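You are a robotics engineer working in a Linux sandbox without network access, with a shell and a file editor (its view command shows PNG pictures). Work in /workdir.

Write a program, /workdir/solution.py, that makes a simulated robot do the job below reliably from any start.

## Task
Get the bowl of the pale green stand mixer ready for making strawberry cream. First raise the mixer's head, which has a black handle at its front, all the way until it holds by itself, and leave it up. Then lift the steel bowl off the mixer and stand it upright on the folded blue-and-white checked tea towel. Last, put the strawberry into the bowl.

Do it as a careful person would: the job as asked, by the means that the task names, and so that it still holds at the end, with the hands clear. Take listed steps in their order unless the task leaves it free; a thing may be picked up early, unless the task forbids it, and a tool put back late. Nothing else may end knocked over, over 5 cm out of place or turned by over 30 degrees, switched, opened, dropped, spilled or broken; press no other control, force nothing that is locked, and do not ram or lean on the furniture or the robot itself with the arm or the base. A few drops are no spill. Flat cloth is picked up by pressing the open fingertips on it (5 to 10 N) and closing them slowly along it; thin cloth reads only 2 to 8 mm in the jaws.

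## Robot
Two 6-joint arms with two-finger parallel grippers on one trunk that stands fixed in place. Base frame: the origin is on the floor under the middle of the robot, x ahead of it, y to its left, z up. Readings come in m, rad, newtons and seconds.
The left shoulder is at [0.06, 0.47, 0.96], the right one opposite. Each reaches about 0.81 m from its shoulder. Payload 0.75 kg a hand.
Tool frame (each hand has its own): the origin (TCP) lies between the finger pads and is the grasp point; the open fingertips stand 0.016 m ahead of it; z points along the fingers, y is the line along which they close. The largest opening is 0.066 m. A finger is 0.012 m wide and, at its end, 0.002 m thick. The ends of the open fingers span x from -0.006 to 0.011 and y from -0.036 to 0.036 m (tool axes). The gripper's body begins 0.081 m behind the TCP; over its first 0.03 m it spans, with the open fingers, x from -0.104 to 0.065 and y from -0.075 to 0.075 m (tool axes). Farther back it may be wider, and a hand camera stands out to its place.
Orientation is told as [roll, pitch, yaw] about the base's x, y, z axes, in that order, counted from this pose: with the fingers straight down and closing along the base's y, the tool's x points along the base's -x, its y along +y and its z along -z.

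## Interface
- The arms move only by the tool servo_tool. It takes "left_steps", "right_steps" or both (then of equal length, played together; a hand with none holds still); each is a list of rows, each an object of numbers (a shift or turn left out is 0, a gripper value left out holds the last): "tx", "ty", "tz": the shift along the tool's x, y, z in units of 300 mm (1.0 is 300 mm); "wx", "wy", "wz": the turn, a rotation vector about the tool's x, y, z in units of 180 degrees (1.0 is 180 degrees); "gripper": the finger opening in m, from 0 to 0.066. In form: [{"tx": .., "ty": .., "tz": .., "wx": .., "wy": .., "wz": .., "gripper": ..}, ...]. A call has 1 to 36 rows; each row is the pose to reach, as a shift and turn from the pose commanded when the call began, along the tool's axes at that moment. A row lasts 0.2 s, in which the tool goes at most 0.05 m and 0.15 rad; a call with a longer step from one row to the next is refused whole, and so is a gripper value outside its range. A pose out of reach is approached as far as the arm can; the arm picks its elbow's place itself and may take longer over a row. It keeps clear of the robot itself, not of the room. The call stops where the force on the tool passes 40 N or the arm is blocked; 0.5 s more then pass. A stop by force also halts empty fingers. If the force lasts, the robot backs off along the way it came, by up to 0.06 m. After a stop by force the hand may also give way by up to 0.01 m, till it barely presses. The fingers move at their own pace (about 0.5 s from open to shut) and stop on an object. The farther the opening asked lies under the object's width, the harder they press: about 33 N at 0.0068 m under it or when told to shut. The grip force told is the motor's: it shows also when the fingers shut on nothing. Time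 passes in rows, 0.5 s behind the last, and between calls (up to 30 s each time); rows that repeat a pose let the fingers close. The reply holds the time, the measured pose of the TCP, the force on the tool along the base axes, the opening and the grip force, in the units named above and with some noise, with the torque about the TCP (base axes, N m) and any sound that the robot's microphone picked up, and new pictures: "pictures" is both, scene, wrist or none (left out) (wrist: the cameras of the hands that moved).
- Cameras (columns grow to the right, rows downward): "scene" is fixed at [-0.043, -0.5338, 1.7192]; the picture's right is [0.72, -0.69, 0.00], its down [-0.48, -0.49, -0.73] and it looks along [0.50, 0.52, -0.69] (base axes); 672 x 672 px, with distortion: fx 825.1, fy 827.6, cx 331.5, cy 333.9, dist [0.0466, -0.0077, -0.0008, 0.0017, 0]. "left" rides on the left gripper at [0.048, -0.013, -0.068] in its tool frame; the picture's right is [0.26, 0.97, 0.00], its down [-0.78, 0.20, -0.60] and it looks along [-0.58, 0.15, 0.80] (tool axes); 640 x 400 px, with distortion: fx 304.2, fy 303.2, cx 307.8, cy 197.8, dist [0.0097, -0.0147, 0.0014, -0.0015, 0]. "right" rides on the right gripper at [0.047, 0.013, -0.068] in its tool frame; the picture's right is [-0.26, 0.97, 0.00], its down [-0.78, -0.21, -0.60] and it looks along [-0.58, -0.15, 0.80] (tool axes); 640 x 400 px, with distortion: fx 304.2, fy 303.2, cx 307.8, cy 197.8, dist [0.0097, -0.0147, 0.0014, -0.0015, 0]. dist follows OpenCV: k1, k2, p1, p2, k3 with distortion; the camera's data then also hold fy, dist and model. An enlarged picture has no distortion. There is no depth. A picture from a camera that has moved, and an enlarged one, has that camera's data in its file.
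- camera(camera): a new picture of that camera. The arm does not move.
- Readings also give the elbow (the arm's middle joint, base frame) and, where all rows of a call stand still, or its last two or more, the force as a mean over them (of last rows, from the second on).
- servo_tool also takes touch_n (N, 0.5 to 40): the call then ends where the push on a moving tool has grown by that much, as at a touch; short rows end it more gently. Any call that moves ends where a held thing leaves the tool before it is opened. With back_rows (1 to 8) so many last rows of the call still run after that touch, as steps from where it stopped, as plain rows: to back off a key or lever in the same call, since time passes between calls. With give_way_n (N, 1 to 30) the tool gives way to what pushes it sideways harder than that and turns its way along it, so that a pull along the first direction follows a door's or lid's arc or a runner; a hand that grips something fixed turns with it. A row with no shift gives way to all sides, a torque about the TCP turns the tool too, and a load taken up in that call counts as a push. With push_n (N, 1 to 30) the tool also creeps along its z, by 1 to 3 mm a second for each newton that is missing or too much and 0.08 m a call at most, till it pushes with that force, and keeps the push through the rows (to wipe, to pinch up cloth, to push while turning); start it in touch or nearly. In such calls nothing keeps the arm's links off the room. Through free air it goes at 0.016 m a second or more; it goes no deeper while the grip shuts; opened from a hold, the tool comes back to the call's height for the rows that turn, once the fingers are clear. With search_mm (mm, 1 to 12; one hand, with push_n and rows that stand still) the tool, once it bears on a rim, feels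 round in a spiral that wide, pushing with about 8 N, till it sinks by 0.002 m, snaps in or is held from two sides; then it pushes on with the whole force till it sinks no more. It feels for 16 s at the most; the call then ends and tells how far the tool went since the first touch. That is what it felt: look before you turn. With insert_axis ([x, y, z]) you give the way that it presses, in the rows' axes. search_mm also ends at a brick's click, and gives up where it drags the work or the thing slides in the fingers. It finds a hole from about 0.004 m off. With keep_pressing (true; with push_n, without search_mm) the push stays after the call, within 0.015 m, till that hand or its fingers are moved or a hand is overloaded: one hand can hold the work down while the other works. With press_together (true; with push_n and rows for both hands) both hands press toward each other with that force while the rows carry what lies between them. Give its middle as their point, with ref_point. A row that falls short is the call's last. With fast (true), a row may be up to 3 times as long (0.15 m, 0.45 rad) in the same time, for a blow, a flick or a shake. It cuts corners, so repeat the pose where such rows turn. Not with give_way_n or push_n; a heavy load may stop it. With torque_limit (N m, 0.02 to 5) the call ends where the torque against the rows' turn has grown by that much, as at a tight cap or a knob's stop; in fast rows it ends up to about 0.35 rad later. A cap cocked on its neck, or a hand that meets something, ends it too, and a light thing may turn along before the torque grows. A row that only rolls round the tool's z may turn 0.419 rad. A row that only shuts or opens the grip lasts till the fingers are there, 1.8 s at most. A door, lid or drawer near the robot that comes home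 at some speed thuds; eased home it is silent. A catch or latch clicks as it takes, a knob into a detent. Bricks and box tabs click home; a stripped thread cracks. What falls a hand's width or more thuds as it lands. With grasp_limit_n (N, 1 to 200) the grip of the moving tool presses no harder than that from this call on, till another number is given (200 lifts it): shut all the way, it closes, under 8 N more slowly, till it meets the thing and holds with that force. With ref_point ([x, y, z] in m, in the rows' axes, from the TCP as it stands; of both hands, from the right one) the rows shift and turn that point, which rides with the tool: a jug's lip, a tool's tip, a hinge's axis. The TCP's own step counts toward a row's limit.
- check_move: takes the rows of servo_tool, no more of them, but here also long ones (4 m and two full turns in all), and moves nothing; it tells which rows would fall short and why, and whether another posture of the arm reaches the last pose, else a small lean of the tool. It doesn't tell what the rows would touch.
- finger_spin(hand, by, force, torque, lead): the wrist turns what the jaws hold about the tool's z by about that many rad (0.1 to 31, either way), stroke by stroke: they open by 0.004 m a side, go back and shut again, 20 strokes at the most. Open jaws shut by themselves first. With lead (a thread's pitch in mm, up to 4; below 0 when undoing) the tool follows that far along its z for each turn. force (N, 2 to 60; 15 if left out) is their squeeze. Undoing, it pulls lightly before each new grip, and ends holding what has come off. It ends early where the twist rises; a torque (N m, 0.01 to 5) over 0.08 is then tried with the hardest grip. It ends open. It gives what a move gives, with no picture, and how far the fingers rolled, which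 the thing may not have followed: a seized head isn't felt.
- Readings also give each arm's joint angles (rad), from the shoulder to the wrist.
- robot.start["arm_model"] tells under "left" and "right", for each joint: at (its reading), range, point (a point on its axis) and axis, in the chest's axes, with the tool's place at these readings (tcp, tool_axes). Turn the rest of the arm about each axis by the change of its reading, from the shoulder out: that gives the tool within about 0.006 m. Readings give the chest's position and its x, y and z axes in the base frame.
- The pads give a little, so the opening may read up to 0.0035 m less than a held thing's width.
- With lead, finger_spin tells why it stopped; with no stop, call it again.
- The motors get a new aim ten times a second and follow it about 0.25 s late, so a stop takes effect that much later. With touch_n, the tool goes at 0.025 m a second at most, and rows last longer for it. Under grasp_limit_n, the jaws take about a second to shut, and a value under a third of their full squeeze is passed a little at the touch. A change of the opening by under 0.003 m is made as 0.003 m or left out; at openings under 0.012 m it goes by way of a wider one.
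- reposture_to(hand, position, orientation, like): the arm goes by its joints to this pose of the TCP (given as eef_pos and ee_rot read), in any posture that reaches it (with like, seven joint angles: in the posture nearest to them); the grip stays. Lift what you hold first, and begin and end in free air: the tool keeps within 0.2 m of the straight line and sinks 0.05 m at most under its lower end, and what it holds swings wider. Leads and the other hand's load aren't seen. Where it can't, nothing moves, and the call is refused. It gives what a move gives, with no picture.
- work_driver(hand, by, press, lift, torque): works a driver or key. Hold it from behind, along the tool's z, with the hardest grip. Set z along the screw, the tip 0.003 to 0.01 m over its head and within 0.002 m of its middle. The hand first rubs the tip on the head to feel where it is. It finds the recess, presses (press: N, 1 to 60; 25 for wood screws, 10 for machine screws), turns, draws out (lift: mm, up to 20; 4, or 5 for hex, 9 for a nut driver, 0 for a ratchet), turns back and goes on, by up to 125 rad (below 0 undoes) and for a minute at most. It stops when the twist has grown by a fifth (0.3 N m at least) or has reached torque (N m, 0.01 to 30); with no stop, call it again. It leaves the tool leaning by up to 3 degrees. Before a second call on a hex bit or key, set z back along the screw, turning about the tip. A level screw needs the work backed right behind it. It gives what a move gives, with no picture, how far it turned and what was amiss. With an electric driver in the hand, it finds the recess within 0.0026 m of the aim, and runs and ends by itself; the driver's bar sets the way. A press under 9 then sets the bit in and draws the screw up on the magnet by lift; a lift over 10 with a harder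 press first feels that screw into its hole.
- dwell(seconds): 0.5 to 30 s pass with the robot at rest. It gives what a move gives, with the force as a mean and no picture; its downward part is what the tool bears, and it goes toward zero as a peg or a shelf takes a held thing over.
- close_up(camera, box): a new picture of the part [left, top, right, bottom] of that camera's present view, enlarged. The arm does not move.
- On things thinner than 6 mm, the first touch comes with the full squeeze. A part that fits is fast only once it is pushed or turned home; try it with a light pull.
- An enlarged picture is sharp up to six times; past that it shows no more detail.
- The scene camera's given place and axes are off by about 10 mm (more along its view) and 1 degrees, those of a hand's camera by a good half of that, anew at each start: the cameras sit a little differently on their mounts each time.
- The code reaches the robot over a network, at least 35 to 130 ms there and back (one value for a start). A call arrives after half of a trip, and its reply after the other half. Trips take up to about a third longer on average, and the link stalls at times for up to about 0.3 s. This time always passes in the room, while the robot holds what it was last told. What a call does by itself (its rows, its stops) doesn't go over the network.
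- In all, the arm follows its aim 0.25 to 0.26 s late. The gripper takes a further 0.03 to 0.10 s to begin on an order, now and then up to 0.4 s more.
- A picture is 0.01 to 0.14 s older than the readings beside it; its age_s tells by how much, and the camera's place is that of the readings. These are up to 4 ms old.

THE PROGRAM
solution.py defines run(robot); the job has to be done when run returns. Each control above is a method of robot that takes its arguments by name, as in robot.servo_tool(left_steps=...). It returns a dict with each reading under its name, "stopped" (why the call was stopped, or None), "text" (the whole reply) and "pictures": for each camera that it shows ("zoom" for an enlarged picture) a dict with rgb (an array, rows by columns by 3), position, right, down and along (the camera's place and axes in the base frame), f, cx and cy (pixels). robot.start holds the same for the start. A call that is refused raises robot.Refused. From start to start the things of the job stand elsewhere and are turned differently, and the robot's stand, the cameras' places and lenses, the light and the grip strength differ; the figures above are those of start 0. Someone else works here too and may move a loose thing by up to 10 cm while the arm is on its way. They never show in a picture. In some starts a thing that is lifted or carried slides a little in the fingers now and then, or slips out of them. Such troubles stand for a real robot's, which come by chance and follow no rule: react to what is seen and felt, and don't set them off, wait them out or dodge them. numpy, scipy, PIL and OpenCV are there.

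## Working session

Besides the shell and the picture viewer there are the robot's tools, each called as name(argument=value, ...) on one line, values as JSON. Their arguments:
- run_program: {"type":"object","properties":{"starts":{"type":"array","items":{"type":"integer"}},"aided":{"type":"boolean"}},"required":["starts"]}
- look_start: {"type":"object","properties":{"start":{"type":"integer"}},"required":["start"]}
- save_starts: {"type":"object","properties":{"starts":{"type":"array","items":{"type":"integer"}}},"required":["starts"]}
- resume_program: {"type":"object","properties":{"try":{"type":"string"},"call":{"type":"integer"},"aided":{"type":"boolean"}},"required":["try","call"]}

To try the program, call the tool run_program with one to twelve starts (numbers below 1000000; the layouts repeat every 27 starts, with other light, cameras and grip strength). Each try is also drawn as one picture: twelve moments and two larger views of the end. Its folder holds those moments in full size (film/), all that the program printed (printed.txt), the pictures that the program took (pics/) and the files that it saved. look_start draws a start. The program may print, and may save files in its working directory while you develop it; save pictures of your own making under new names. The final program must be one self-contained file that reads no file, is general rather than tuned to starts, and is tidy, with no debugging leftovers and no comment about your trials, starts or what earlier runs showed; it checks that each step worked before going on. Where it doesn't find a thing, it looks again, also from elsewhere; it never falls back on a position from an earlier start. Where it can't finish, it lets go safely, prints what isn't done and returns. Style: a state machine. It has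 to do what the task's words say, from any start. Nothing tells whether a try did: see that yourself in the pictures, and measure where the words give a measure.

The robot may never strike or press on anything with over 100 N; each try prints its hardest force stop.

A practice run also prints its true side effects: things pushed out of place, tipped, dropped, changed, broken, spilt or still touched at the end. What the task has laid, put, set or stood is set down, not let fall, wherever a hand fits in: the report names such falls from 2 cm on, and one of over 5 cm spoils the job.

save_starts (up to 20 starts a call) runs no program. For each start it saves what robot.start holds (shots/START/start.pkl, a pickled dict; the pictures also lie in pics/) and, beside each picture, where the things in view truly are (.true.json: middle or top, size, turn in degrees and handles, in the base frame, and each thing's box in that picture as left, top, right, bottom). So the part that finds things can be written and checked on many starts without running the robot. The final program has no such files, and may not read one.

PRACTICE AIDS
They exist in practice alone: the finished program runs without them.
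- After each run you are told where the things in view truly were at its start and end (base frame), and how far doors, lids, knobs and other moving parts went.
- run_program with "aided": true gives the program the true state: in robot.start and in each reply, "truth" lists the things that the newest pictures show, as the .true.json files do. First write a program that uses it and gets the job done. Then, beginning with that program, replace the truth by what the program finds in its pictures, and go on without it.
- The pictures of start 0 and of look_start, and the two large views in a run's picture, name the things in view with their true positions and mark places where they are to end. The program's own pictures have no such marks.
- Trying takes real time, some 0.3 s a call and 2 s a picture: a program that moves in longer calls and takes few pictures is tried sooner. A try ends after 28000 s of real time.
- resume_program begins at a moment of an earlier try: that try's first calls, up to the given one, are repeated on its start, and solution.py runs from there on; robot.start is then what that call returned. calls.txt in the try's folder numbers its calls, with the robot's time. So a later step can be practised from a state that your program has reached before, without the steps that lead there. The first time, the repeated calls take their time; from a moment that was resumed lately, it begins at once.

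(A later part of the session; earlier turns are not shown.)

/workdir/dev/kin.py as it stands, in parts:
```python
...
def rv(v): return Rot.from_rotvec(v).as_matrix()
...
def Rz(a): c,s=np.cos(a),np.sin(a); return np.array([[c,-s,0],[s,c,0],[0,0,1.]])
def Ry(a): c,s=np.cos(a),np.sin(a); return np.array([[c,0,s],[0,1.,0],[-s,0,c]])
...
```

View /tmp/a.png

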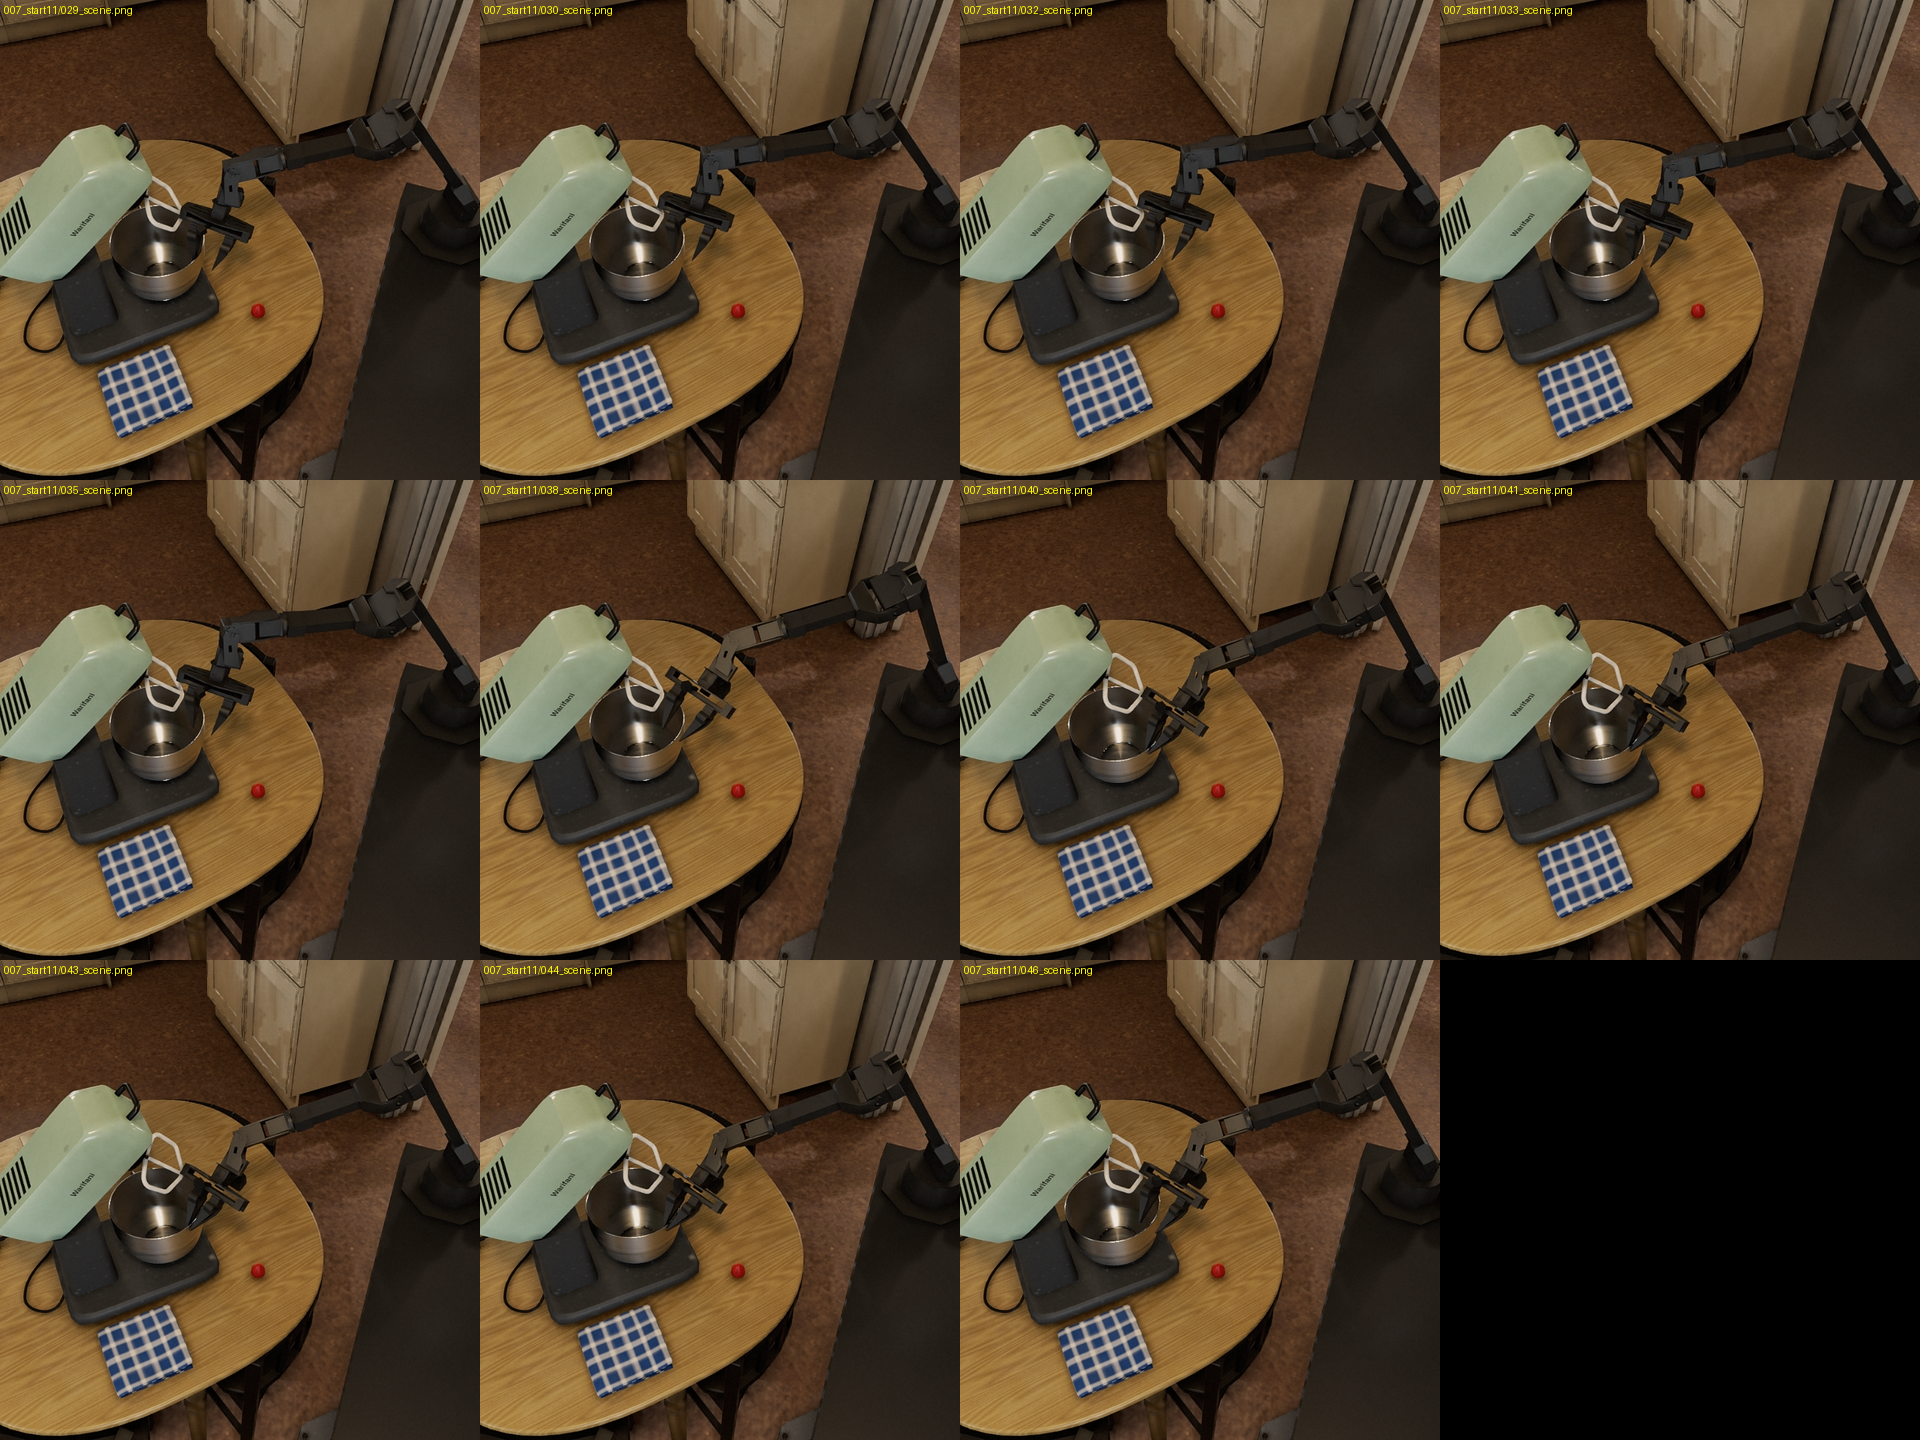

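```bash
cd /workdir/dev; cat > col.py <<'E'
import pickle,json,numpy as np,cv2
out=[]
for s in (0,1,2,4,9,15,17,19,21,23,28,31,33,35,37,39):
    d=pickle.load(open(f'../shots/{s}/start.pkl','rb')); im=cv2.GaussianBlur(d['pictures']['scene']['rgb'].astype('f'),(0,0),0.8)+4
    a=np.log(im[...,1]/im[...,0]); b=np.log(im[...,1]/im[...,2])
    g=a+0.3*b
    t={x['name']:x for x in json.load(open(f'../shots/{s}/pics/000_scene.true.json'))['things']}
    l,tp,r,bt=t['stand mixer head']['box']; m=np.zeros(a.shape,bool); m[tp:bt,l:r]=1
    k=m&(a>0)&(im[...,1]>60); o=~m&(im[...,1]>40)
    print(s,'head a',np.percentile(a[k],[2,50,98]).round(2),'b',np.percentile(b[k],[2,50,98]).round(2),'g',np.percentile(g[k],[2,50]).round(2),'| out a',np.percentile(a[o],[50,90,98]).round(2),'g',np.percentile(g[o],[50,90,99]).round(2))
    v=np.dstack([np.clip(128+a*600,0,255)]*3).astype(np.uint8); out.append(cv2.resize(v,(400,400),interpolation=cv2.INTER_AREA))
cv2.imwrite('/tmp/a.png',np.vstack([np.hstack(out[i:i+4]) for i in range(0,8,4)]))
E
python3 col.py
```

```text
0 head a [0.03 0.1  0.19] b [-0.    0.11  0.14] g [0.05 0.13] | out a [-0.16 -0.05  0.01] g [-0.09 -0.04  0.02]
1 head a [0.03 0.09 0.15] b [0.17 0.22 0.31] g [0.09 0.16] | out a [-0.16 -0.06 -0.03] g [-0.06 -0.02  0.03]
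2 head a [0.02 0.06 0.1 ] b [0.19 0.24 0.29] g [0.09 0.13] | out a [-0.26 -0.11 -0.03] g [-0.1  -0.05  0.09]
4 head a [0.03 0.12 0.16] b [0.18 0.23 0.31] g [0.1  0.19] | out a [-0.15 -0.06 -0.02] g [-0.05 -0.01  0.03]Traceback (most recent call last):
  File "/workdir/dev/col.py", line 10, in <module>
    print(s,'head a',np.percentile(a[k],[2,50,98]).round(2),'b',np.percentile(b[k],[2,50,98]).round(2),'g',np.percentile(g[k],[2,50]).round(2),'| out a',np.percentile(a[o],[50,90,98]).round(2),'g',np.percentile(g[o],[50,90,99]).round(2))
                     ~~~~~~~~~~~~~^^^^^^^^^^^^^^^^
    return _quantile_unchecked(
        a, q, axis, out, overwrite_input, method, keepdims, weights)
    return _ureduce(a,
                    func=_quantile_ureduce_func,
    ...<5 lines>...
                    overwrite_input=overwrite_input,
                    method=method)
    r = func(a, **kwargs)
    result = _quantile(arr,
                       quantiles=q,
    ...<2 lines>...
                       out=out,
                       weights=wgt)
    slices_having_nans = np.isnan(arr[-1, ...])
                                  ~~~^^^^^^^^^
IndexError: index -1 is out of bounds for axis 0 with size 0
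```

View /tmp/a.png

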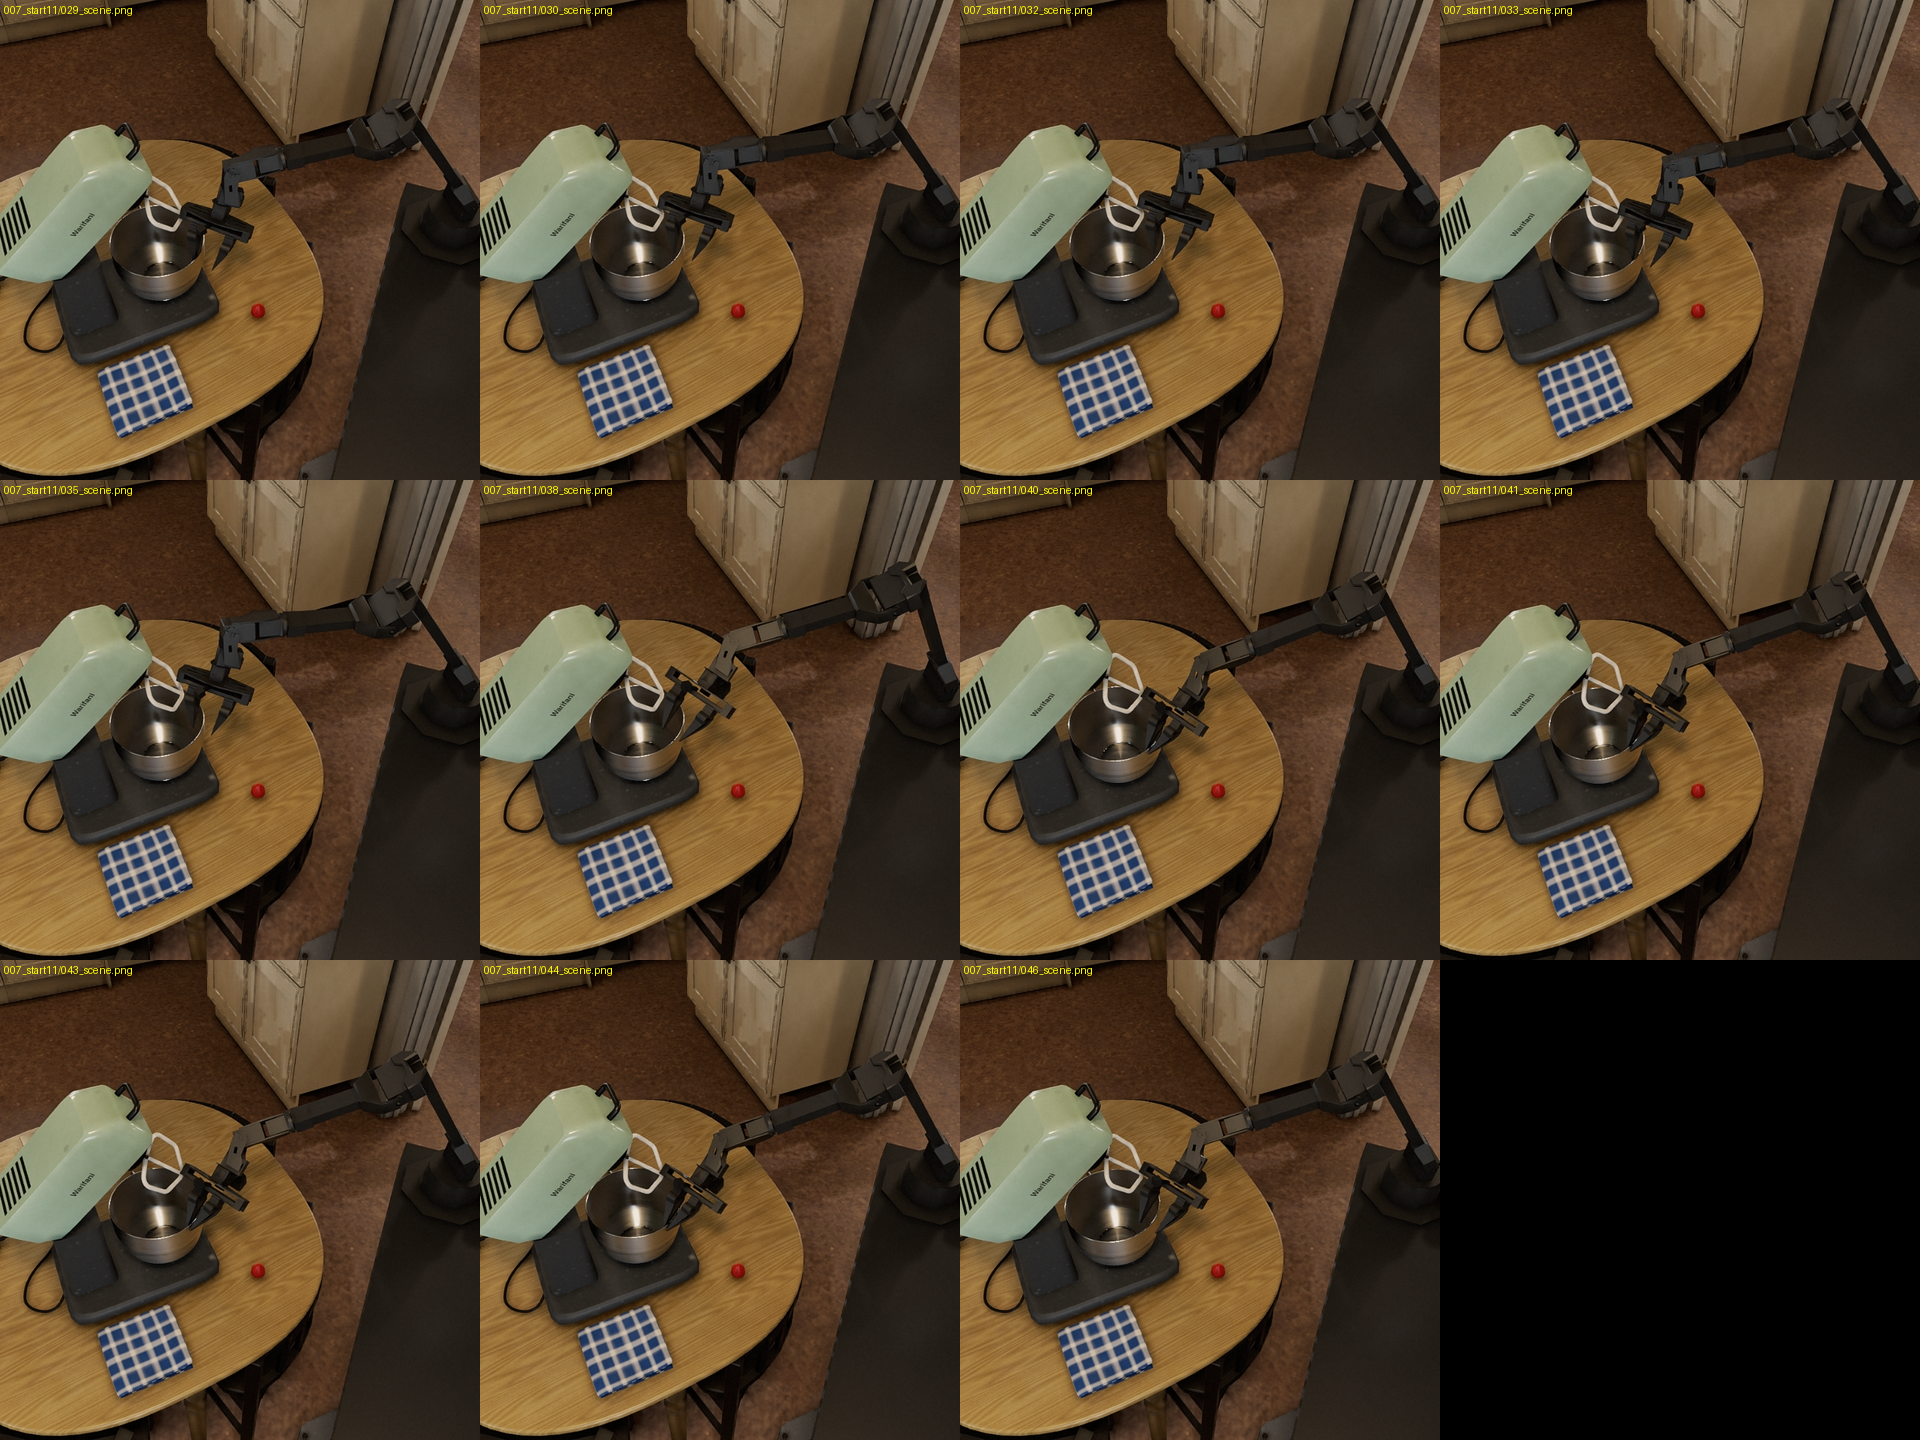

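```bash
cd /workdir/dev; sed -i 's/m\[tp:bt,l:r\]=1/m[max(tp,0):bt,max(l,0):r]=1/' col.py; python3 col.py; python3 - <<'E'
import pickle,numpy as np
for s in range(40):
    d=pickle.load(open(f'/workdir/shots/{s}/start.pkl','rb'))['pictures']
    p=d['scene']; print(s,p['position'].round(2),round(p['f']),round(d['right']['f']),round(d['left']['f']),end=' | ' if s%3<2 else '\n')
E
```

```text
0 head a [0.03 0.1  0.19] b [-0.    0.11  0.14] g [0.05 0.13] | out a [-0.16 -0.05  0.01] g [-0.09 -0.04  0.02]
1 head a [0.03 0.09 0.15] b [0.17 0.22 0.31] g [0.09 0.16] | out a [-0.16 -0.06 -0.03] g [-0.06 -0.02  0.03]
2 head a [0.02 0.06 0.1 ] b [0.19 0.24 0.29] g [0.09 0.13] | out a [-0.26 -0.11 -0.03] g [-0.1  -0.05  0.09]
4 head a [0.03 0.12 0.16] b [0.18 0.23 0.31] g [0.1  0.19] | out a [-0.15 -0.06 -0.02] g [-0.05 -0.01  0.03]
9 head a [0.02 0.08 0.13] b [0.1  0.17 0.27] g [0.08 0.12] | out a [-0.17 -0.06  0.03] g [-0.1  -0.04  0.11]
15 head a [0.02 0.06 0.12] b [0.14 0.22 0.3 ] g [0.08 0.13] | out a [-0.2  -0.11 -0.05] g [-0.09 -0.06 -0.02]
17 head a [0.03 0.12 0.21] b [0.05 0.19 0.21] g [0.07 0.17] | out a [-0.16 -0.04  0.01] g [-0.07 -0.02  0.03]
19 head a [0.02 0.06 0.11] b [0.12 0.28 0.32] g [0.08 0.14] | out a [-0.21 -0.11 -0.04] g [-0.1  -0.06 -0.01]
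21 head a [0.02 0.06 0.16] b [-0.04  0.19  0.32] g [0.07 0.11] | out a [-0.16 -0.08  0.03] g [-0.1  -0.05  0.08]
23 head a [0.03 0.09 0.13] b [0.16 0.24 0.29] g [0.09 0.16] | out a [-0.18 -0.09 -0.03] g [-0.08 -0.04  0.  ]
28 head a [0.01 0.03 0.1 ] b [0.14 0.23 0.33] g [0.07 0.1 ] | out a [-0.22 -0.09  0.  ] g [-0.11 -0.06  0.02]
31 head a [0.02 0.08 0.12] b [-0.05  0.05  0.2 ] g [0.03 0.11] | out a [-0.16 -0.01  0.07] g [-0.08 -0.01  0.13]
33 head a [0.01 0.08 0.16] b [0.04 0.13 0.24] g [0.06 0.11] | out a [-0.17 -0.08 -0.02] g [-0.08 -0.04  0.02]
35 head a [0.04 0.09 0.12] b [0.16 0.19 0.24] g [0.1  0.15] | out a [-0.13 -0.06  0.04] g [-0.07 -0.03  0.16]
37 head a [0.   0.   0.02] b [0.14 0.3  0.34] g [0.05 0.09] | out a [-0.3  -0.2  -0.11] g [-0.17 -0.14 -0.06]
39 head a [0.03 0.11 0.14] b [0.11 0.16 0.22] g [0.09 0.16] | out a [-0.21 -0.06  0.01] g [-0.09 -0.04  0.06]
0 [-0.04 -0.53  1.72] 825 304 304 | 1 [ 0.86 -0.49  1.78] 898 304 304 | 2 [0.25 0.54 1.82] 774 304 304
3 [-0.23 -0.76  1.96] 898 304 304 | 4 [-0.02 -0.59  1.73] 852 304 304 | 5 [0.18 0.52 1.82] 757 304 304
6 [0.56 1.07 1.71] 898 304 304 | 7 [ 0.39 -0.63  1.77] 898 304 304 | 8 [-0.18 -0.56  1.65] 816 304 304
9 [0.54 0.69 1.64] 679 304 304 | 10 [0.58 0.75 1.55] 685 304 304 | 11 [0.25 0.53 1.82] 766 304 304
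12 [0.51 0.88 1.98] 898 304 304 | 13 [0.15 0.48 1.85] 781 304 304 | 14 [0.61 0.96 1.86] 898 304 304
15 [ 0.06 -0.57  1.78] 760 304 304 | 16 [0.55 0.77 1.51] 667 304 304 | 17 [ 0.31 -0.67  1.75] 871 304 304
18 [-0.11 -0.51  1.77] 898 304 304 | 19 [-0.03 -0.54  1.77] 851 304 304 | 20 [ 0.32 -0.69  1.74] 877 304 304
21 [-0.52 -0.71  1.75] 873 304 304 | 22 [-0.09 -0.71  2.06] 898 304 304 | 23 [ 0.07 -0.61  1.76] 802 304 304
24 [ 0.11 -0.59  1.78] 744 304 304 | 25 [-0.23 -0.48  1.68] 801 304 304 | 26 [ 0.16 -0.64  1.75] 815 304 304
27 [-0.02 -0.41  1.81] 877 304 304 | 28 [ 0.58 -0.98  1.9 ] 898 304 304 | 29 [0.16 0.64 1.71] 570 304 304
30 [0.32 0.57 1.79] 749 304 304 | 31 [0.45 0.66 1.7 ] 740 304 304 | 32 [-0.22 -0.47  1.69] 806 304 304
33 [-0.06 -0.51  1.8 ] 898 304 304 | 34 [ 1.   -0.61  1.57] 514 304 304 | 35 [0.58 0.74 1.56] 664 304 304
36 [0.58 0.76 1.52] 663 304 304 | 37 [-0.23 -0.46  1.71] 743 304 304 | 38 [-0.09 -0.43  1.79] 740 304 304
39 [0.46 1.   1.85] 898 304 304 | 
```

```bash
cd /workdir/dev; cat > vis.py <<'E'
import cv2, json, pickle
from kin import *
from scipy.spatial import ConvexHull
from scipy.optimize import least_squares
class Cam:
    def __init__(s,d):
        s.eye=np.array(d['position'],float); s.A=np.column_stack([d['right'],d['down'],d['along']]).astype(float)
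        s.f=np.array([d['f'],d.get('fy',d['f'])]); s.c=np.array([d['cx'],d['cy']]); s.dist=np.array(d.get('dist',np.zeros(5)),float); s.rgb=d['rgb']
        im=cv2.GaussianBlur(s.rgb.astype('f'),(0,0),0.7); r,g,b=im[...,0],im[...,1],im[...,2]
        s.maps={'green':(g-0.77*r-0.23*b)/(g+25)*8,'dark':-np.log(g+15)*1.0,'blue':np.log((b+20)/(r+20))*1.5,'red':np.log((r+15)/(g+15))}
    def moved(s,x,about=None):
        c=object.__new__(Cam); c.__dict__.update(s.__dict__); Q=rv(x[3:6]); a=s.eye if about is None else about
        c.eye=a+Q@(s.eye-a)+x[:3]; c.A=Q@s.A; return c
    def proj(s,P):
        X=(np.asarray(P)-s.eye)@s.A; z=np.maximum(X[...,2],1e-3); x,y=X[...,0]/z,X[...,1]/z; r=np.minimum(x*x+y*y,2.5); k1,k2,p1,p2,_=s.dist
        k=1+k1*r+k2*r*r
        return np.stack([x*k+2*p1*x*y+p2*(r+2*x*x),y*k+p1*(r+2*y*y)+2*p2*x*y],-1)*s.f+s.c
    def ray(s,uv):
        K=np.array([[s.f[0],0,s.c[0]],[0,s.f[1],s.c[1]],[0,0,1]])
        n=cv2.undistortPoints(np.asarray(uv,float).reshape(-1,1,2),K,s.dist).reshape(-1,2)
        return np.column_stack([n,np.ones(len(n))])@s.A.T
    def on_plane(s,uv,z):
        d=s.ray(uv); return s.eye+d*((z-s.eye[2])/d[:,2])[:,None]
def load(png):
    d=json.load(open(png[:-3]+'json')); d['rgb']=cv2.imread(png)[...,::-1].copy(); return Cam(d)
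def truth_of(s):
    T={x['name']:x for x in json.load(open(f'/workdir/shots/{s%27}/pics/000_scene.true.json'))['things']}
    H=T['stand mixer head']; pv=np.array(H['pivot']); yaw=np.radians(T['mixer bowl']['yaw']-90)
    return T,pv,Rz(yaw)   # mixer frame: x forward, y = bowl handle side, z up, origin pivot
def sil_edges(V,eye):
    h=ConvexHull(V); front=h.equations[:,:3]@eye+h.equations[:,3]>0; out=[]
    for i in np.flatnonzero(front):
        for k,j in enumerate(h.neighbors[i]):
            if not front[j]: out.append(np.delete(h.simplices[i],k))
    return np.array(out)
def search(cam,key,uv,n,rng,half=2.5):
    t=np.arange(-rng-half,rng+half+.01,0.5); P=(uv[:,None]+n[:,None]*t[:,None]).astype('f')
    v=cv2.remap(cam.maps[key],P[...,0],P[...,1],cv2.INTER_LINEAR,borderMode=cv2.BORDER_REPLICATE); k=int(half*2)
    w=np.r_[np.arange(1,k+1),0,-np.arange(k,0,-1)]/ (k*(k+1)/2)
    sc=cv2.filter2D(v,-1,w[None].astype('f'))[:,k:-k]; t=t[k:-k]; i=sc.argmax(1); j=np.clip(i,1,len(t)-2); a=np.arange(len(i))
    l,m,r=sc[a,j-1],sc[a,j],sc[a,j+1]; sub=np.clip(0.5*(l-r)/np.minimum(l-2*m+r,-1e-6),-1,1)
    return t[j]+0.5*sub,np.where(i==j,m,0)
E
cat > fit_head.py <<'E'
from vis import *
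import sys,glob
from scipy.sparse import lil_matrix
sec=lambda u,w,z0,z1,c:[(u,w-.004,z0),(u,w,z0+.006),(u,w,z1-c),(u,w-c*.3,z1-c*.3),(u,w-c,z1)]
V0=np.array(sec(-.03,.052,.012,.098,.012)+sec(-.012,.065,0,.108,.015)+sec(.24,.065,0,.108,.015)+sec(.262,.065,0,.088,.01)+sec(.273,.052,0.0,.075,.008))
mir=lambda V:np.vstack([V,V*[1,-1,1]])
views=[]
for s in range(40):
    T,pv,M=truth_of(s); Tb={x['name']:x for x in json.load(open(f'../shots/{s}/pics/000_scene.true.json'))['things']}
    views.append(dict(cam=load(f'../shots/{s}/pics/000_scene.png'),pv=pv,M=M,T=Tb,x=np.zeros(6),ang=0,s=s))
def box_res(v,cam):
    T=v['T']; out=[]
    b=T['hulled strawberry']; l,t,r,bt=b['box']; out+=list(cam.proj(np.array(b['centre'])-[0,0,.002])-[(l+r)/2,(t+bt)/2])
    w=T['folded tea towel']; C=np.array([[a,b,c] for a in(-.5,.5) for b in(-.5,.5) for c in(-.5,.5)])*w['size']@Rz(np.radians(w['yaw'])).T+w['centre']
    uv=cam.proj(C); out+=list((np.r_[uv.min(0),uv.max(0)]-w['box'])*0.4)
    a=np.linspace(0,6.283,60); c=v['pv']+v['M']@[.205,0,-.041]; uv=cam.proj(c+0.1*np.c_[np.cos(a),np.sin(a),0*a]); bx=T['mixer bowl']['box']
    out+=[uv[:,0].min()-bx[0]] if v['cam'].eye[1]<0 else [uv[:,0].max()-bx[2]]
    out+=[(uv[:,1].min()-bx[1])*(v['cam'].eye[1]<0)]
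    return np.array(out)
pri=np.array([.01]*3+[.012]*3)
for v in views:
    r=least_squares(lambda x:np.r_[box_res(v,v['cam'].moved(x))/0.7,x/pri],np.zeros(6),loss='soft_l1'); v['x']=r.x
print('box rms',np.sqrt(np.mean([box_res(v,v['cam'].moved(v['x']))**2 for v in views],0)).round(2))
V=V0.copy()
for rng in (12,10,7,5,4,3,3,3):
    obs=[]
    for v in views:
        cam=v['cam'].moved(v['x']); W=mir(V)@v['M'].T+v['pv']; E=sil_edges(W,cam.eye); I=[];tt=[]
        for e in E:
            L=np.linalg.norm(np.diff(cam.proj(W[e]),axis=0)); n=max(1,int(L/5))
            for k in range(n): I.append(e); tt.append((k+.5)/n)
        I=np.array(I); tt=np.array(tt)[:,None]; uv=cam.proj(W[I[:,0]]*(1-tt)+W[I[:,1]]*tt); d=cam.proj(W[I[:,1]])-cam.proj(W[I[:,0]]); n=d[:,::-1]*[1,-1]; n/=np.linalg.norm(n,axis=1)[:,None]
        n*=np.sign(((uv-cam.proj(W.mean(0)))*n).sum(1))[:,None]
        t,sc=search(cam,'green',uv,n,rng); ok=(sc>0.3)&(uv>4).all(1)&(uv<667).all(1)
        obs.append((I[ok],tt[ok],(uv+n*t[:,None])[ok],n[ok]))
    nv=V.size
    def one(v,o,V,x):
        I,tt,uv,n=o; cam=v['cam'].moved(x); W=mir(V)@v['M'].T+v['pv']
        return np.r_[((cam.proj(W[I[:,0]]*(1-tt)+W[I[:,1]]*tt)-uv)*n).sum(1)/1.0,box_res(v,cam)/0.7,x/pri]
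    for it in range(3):
        N=nv+6*len(views); H=np.zeros((N,N)); g=np.zeros(N); allr=[]
        for i,(v,o) in enumerate(zip(views,obs)):
            z=np.r_[V.ravel(),v['x']]; f=lambda z:one(v,o,z[:nv].reshape(-1,3),z[nv:]); r=f(z)
            J=np.column_stack([(f(z+np.eye(len(z))[k]*1e-5)-r)/1e-5 for k in range(len(z))]); w=1/(1+(r/(rng/4))**2); idx=np.r_[np.arange(nv),nv+6*i+np.arange(6)]
            H[np.ix_(idx,idx)]+=J.T@(J*w[:,None]); g[idx]+=J.T@(r*w); allr.append(r[:len(o[0])])
        H[np.arange(nv),np.arange(nv)]+=1/.002**2; g[:nv]+=(V-V0).ravel()/.002**2
        d=-np.linalg.solve(H,g); V=V+d[:nv].reshape(-1,3)
        for i,v in enumerate(views): v['x']=v['x']+d[nv+6*i:nv+6*i+6]
    print(rng,np.percentile(np.abs(np.concatenate(allr)),[50,80,95]).round(2),flush=True)
print((V*1000).round(1).reshape(5,-1))
X=np.array([v['x'] for v in views]); print('cam err std',X.std(0).round(4),'mean',X.mean(0).round(4))
pickle.dump((V,X),open('head0.pkl','wb'))
E
time python3 fit_head.py
```

```text
box rms [0.46 0.19 0.52 1.56 2.32 2.36 0.35 0.49]
12 [0.62 1.61 5.36]
10 [0.45 1.05 3.46]
7 [0.4  0.92 2.47]
5 [0.38 0.89 1.9 ]
4 [0.36 0.84 1.86]
3 [0.32 0.79 1.57]
3 [0.33 0.82 1.63]
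3 [0.33 0.78 1.62]
[[-24.8  47.8  15.6 -28.4  53.5  19.  -31.7  52.3  85.9 -32.6  55.1 101.6 -33.8  39.8  98. ]
 [-11.6  60.5  -2.   -9.1  62.5   3.2 -12.4  62.8  92.9 -15.6  62.  109.8 -12.   50.  108. ]
 [240.3  60.9  -1.4 238.1  65.2   5.6 240.   65.   93.  227.6  61.7 111.  238.2  49.5 105.6]
 [264.   59.2   1.2 261.7  61.3   5.8 261.6  62.2  76.8 261.2  61.6  84.4 260.2  53.3  85.6]
 [272.   47.2   1.3 272.2  52.6   5.2 273.   52.   67.  274.7  49.6  73.7 274.7  44.1  76. ]]
cam err std [0.0107 0.0106 0.0118 0.012  0.0112 0.0117] mean [ 0.0027 -0.0038 -0.0056  0.0039  0.0041  0.0004]
real	0m17.572s
user	0m17.199s
sys	0m0.416s
```

```bash
cd /workdir/dev; cat > ov.py <<'E'
from vis import *
import sys,glob
V,X=pickle.load(open('head0.pkl','rb')); mir=lambda V:np.vstack([V,np.array(V)*[1,-1,1]])
def ring(r,z,u=.205,n=48): a=np.linspace(0,2*np.pi,n); return np.c_[u+r*np.cos(a),r*np.sin(a),z+0*a]
T0=-0.233
base=mir([(u,w,T0+z) for z,i in((.004,.003),(.012,0),(.026,0),(.036,.009)) for u,w in((-.065+i,.105-i),(-.047+i,.123-i),(.317-i,.123-i),(.335-i,.105-i))])
col=mir([(-.035,.05,T0+.036),(.075,.05,T0+.036),(-.025,.05,-.007),(.065,.05,-.007)])
prof=[(.1,.15),(.098,.105),(.088,.06),(.068,.028),(.045,.012),(.048,0)]
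bowl=np.vstack([ring(r,z-.192) for r,z in prof])
handle=np.array([(.272,-.034,.056),(.293,-.034,.056),(.301,-.026,.056),(.301,.026,.056),(.293,.034,.056),(.272,.034,.056)])
beat=np.array([(.205,y,z) for y,z in[(0,-.0),(0,-.165),(.025,-.16),(.052,-.12),(.055,-.055),(.04,-.04),(-.04,-.04),(-.055,-.055),(-.052,-.12),(-.025,-.16),(0,-.165)]])
bh=np.array([(.205,y,z) for y,z in [(.1,-.065),(.125,-.065),(.133,-.073),(.133,-.112),(.125,-.12),(.093,-.12)]])
def draw(f,s,ang=0,scale=1,crop=None):
    T,pv,M=truth_of(s); cam=load(f).moved(X[s]); im=cv2.resize(cam.rgb[...,::-1],None,fx=scale,fy=scale,interpolation=cv2.INTER_CUBIC); im=(255*(im/255.)**.7).astype(np.uint8); Q=Ry(-np.radians(ang))
    pr=lambda P:((cam.proj(np.array(P)@M.T+pv)+.5)*scale*16-8).astype(np.int32)
    for S,c in((mir(V)@Q.T,(0,0,255)),(base,(0,255,255)),(col,(255,255,0)),(bowl,(255,0,255))): cv2.polylines(im,[cv2.convexHull(pr(S))],True,c,1,cv2.LINE_AA,4)
    for S in(ring(.1,-.042),handle@Q.T,beat@Q.T,bh,ring(.048,-.192),ring(.04,-.02)@Q.T): cv2.polylines(im,[pr(S)],False,(0,255,0),1,cv2.LINE_AA,4)
    if crop: im=im[crop[1]*scale:crop[1]*scale+672,crop[0]*scale:crop[0]*scale+672]
    return im
if __name__=='__main__':
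    o=[draw('../runs/003_start0/pics/001_zoom.png',0),draw('../runs/003_start2/pics/003_zoom.png',2),draw('../runs/003_start6/pics/001_zoom.png',6),draw('../runs/003_start6/pics/003_zoom.png',6),draw('../runs/005_start11/pics/021_scene.png',11,49.7,3,(90,170)),draw('../runs/003_start2/pics/001_zoom.png',2)]
    cv2.imwrite('/tmp/a.png',np.vstack([np.hstack(o[:3]),np.hstack(o[3:])])); print('ok')
E
rm /tmp/a.png; python3 ov.py
```

```text
ok
```

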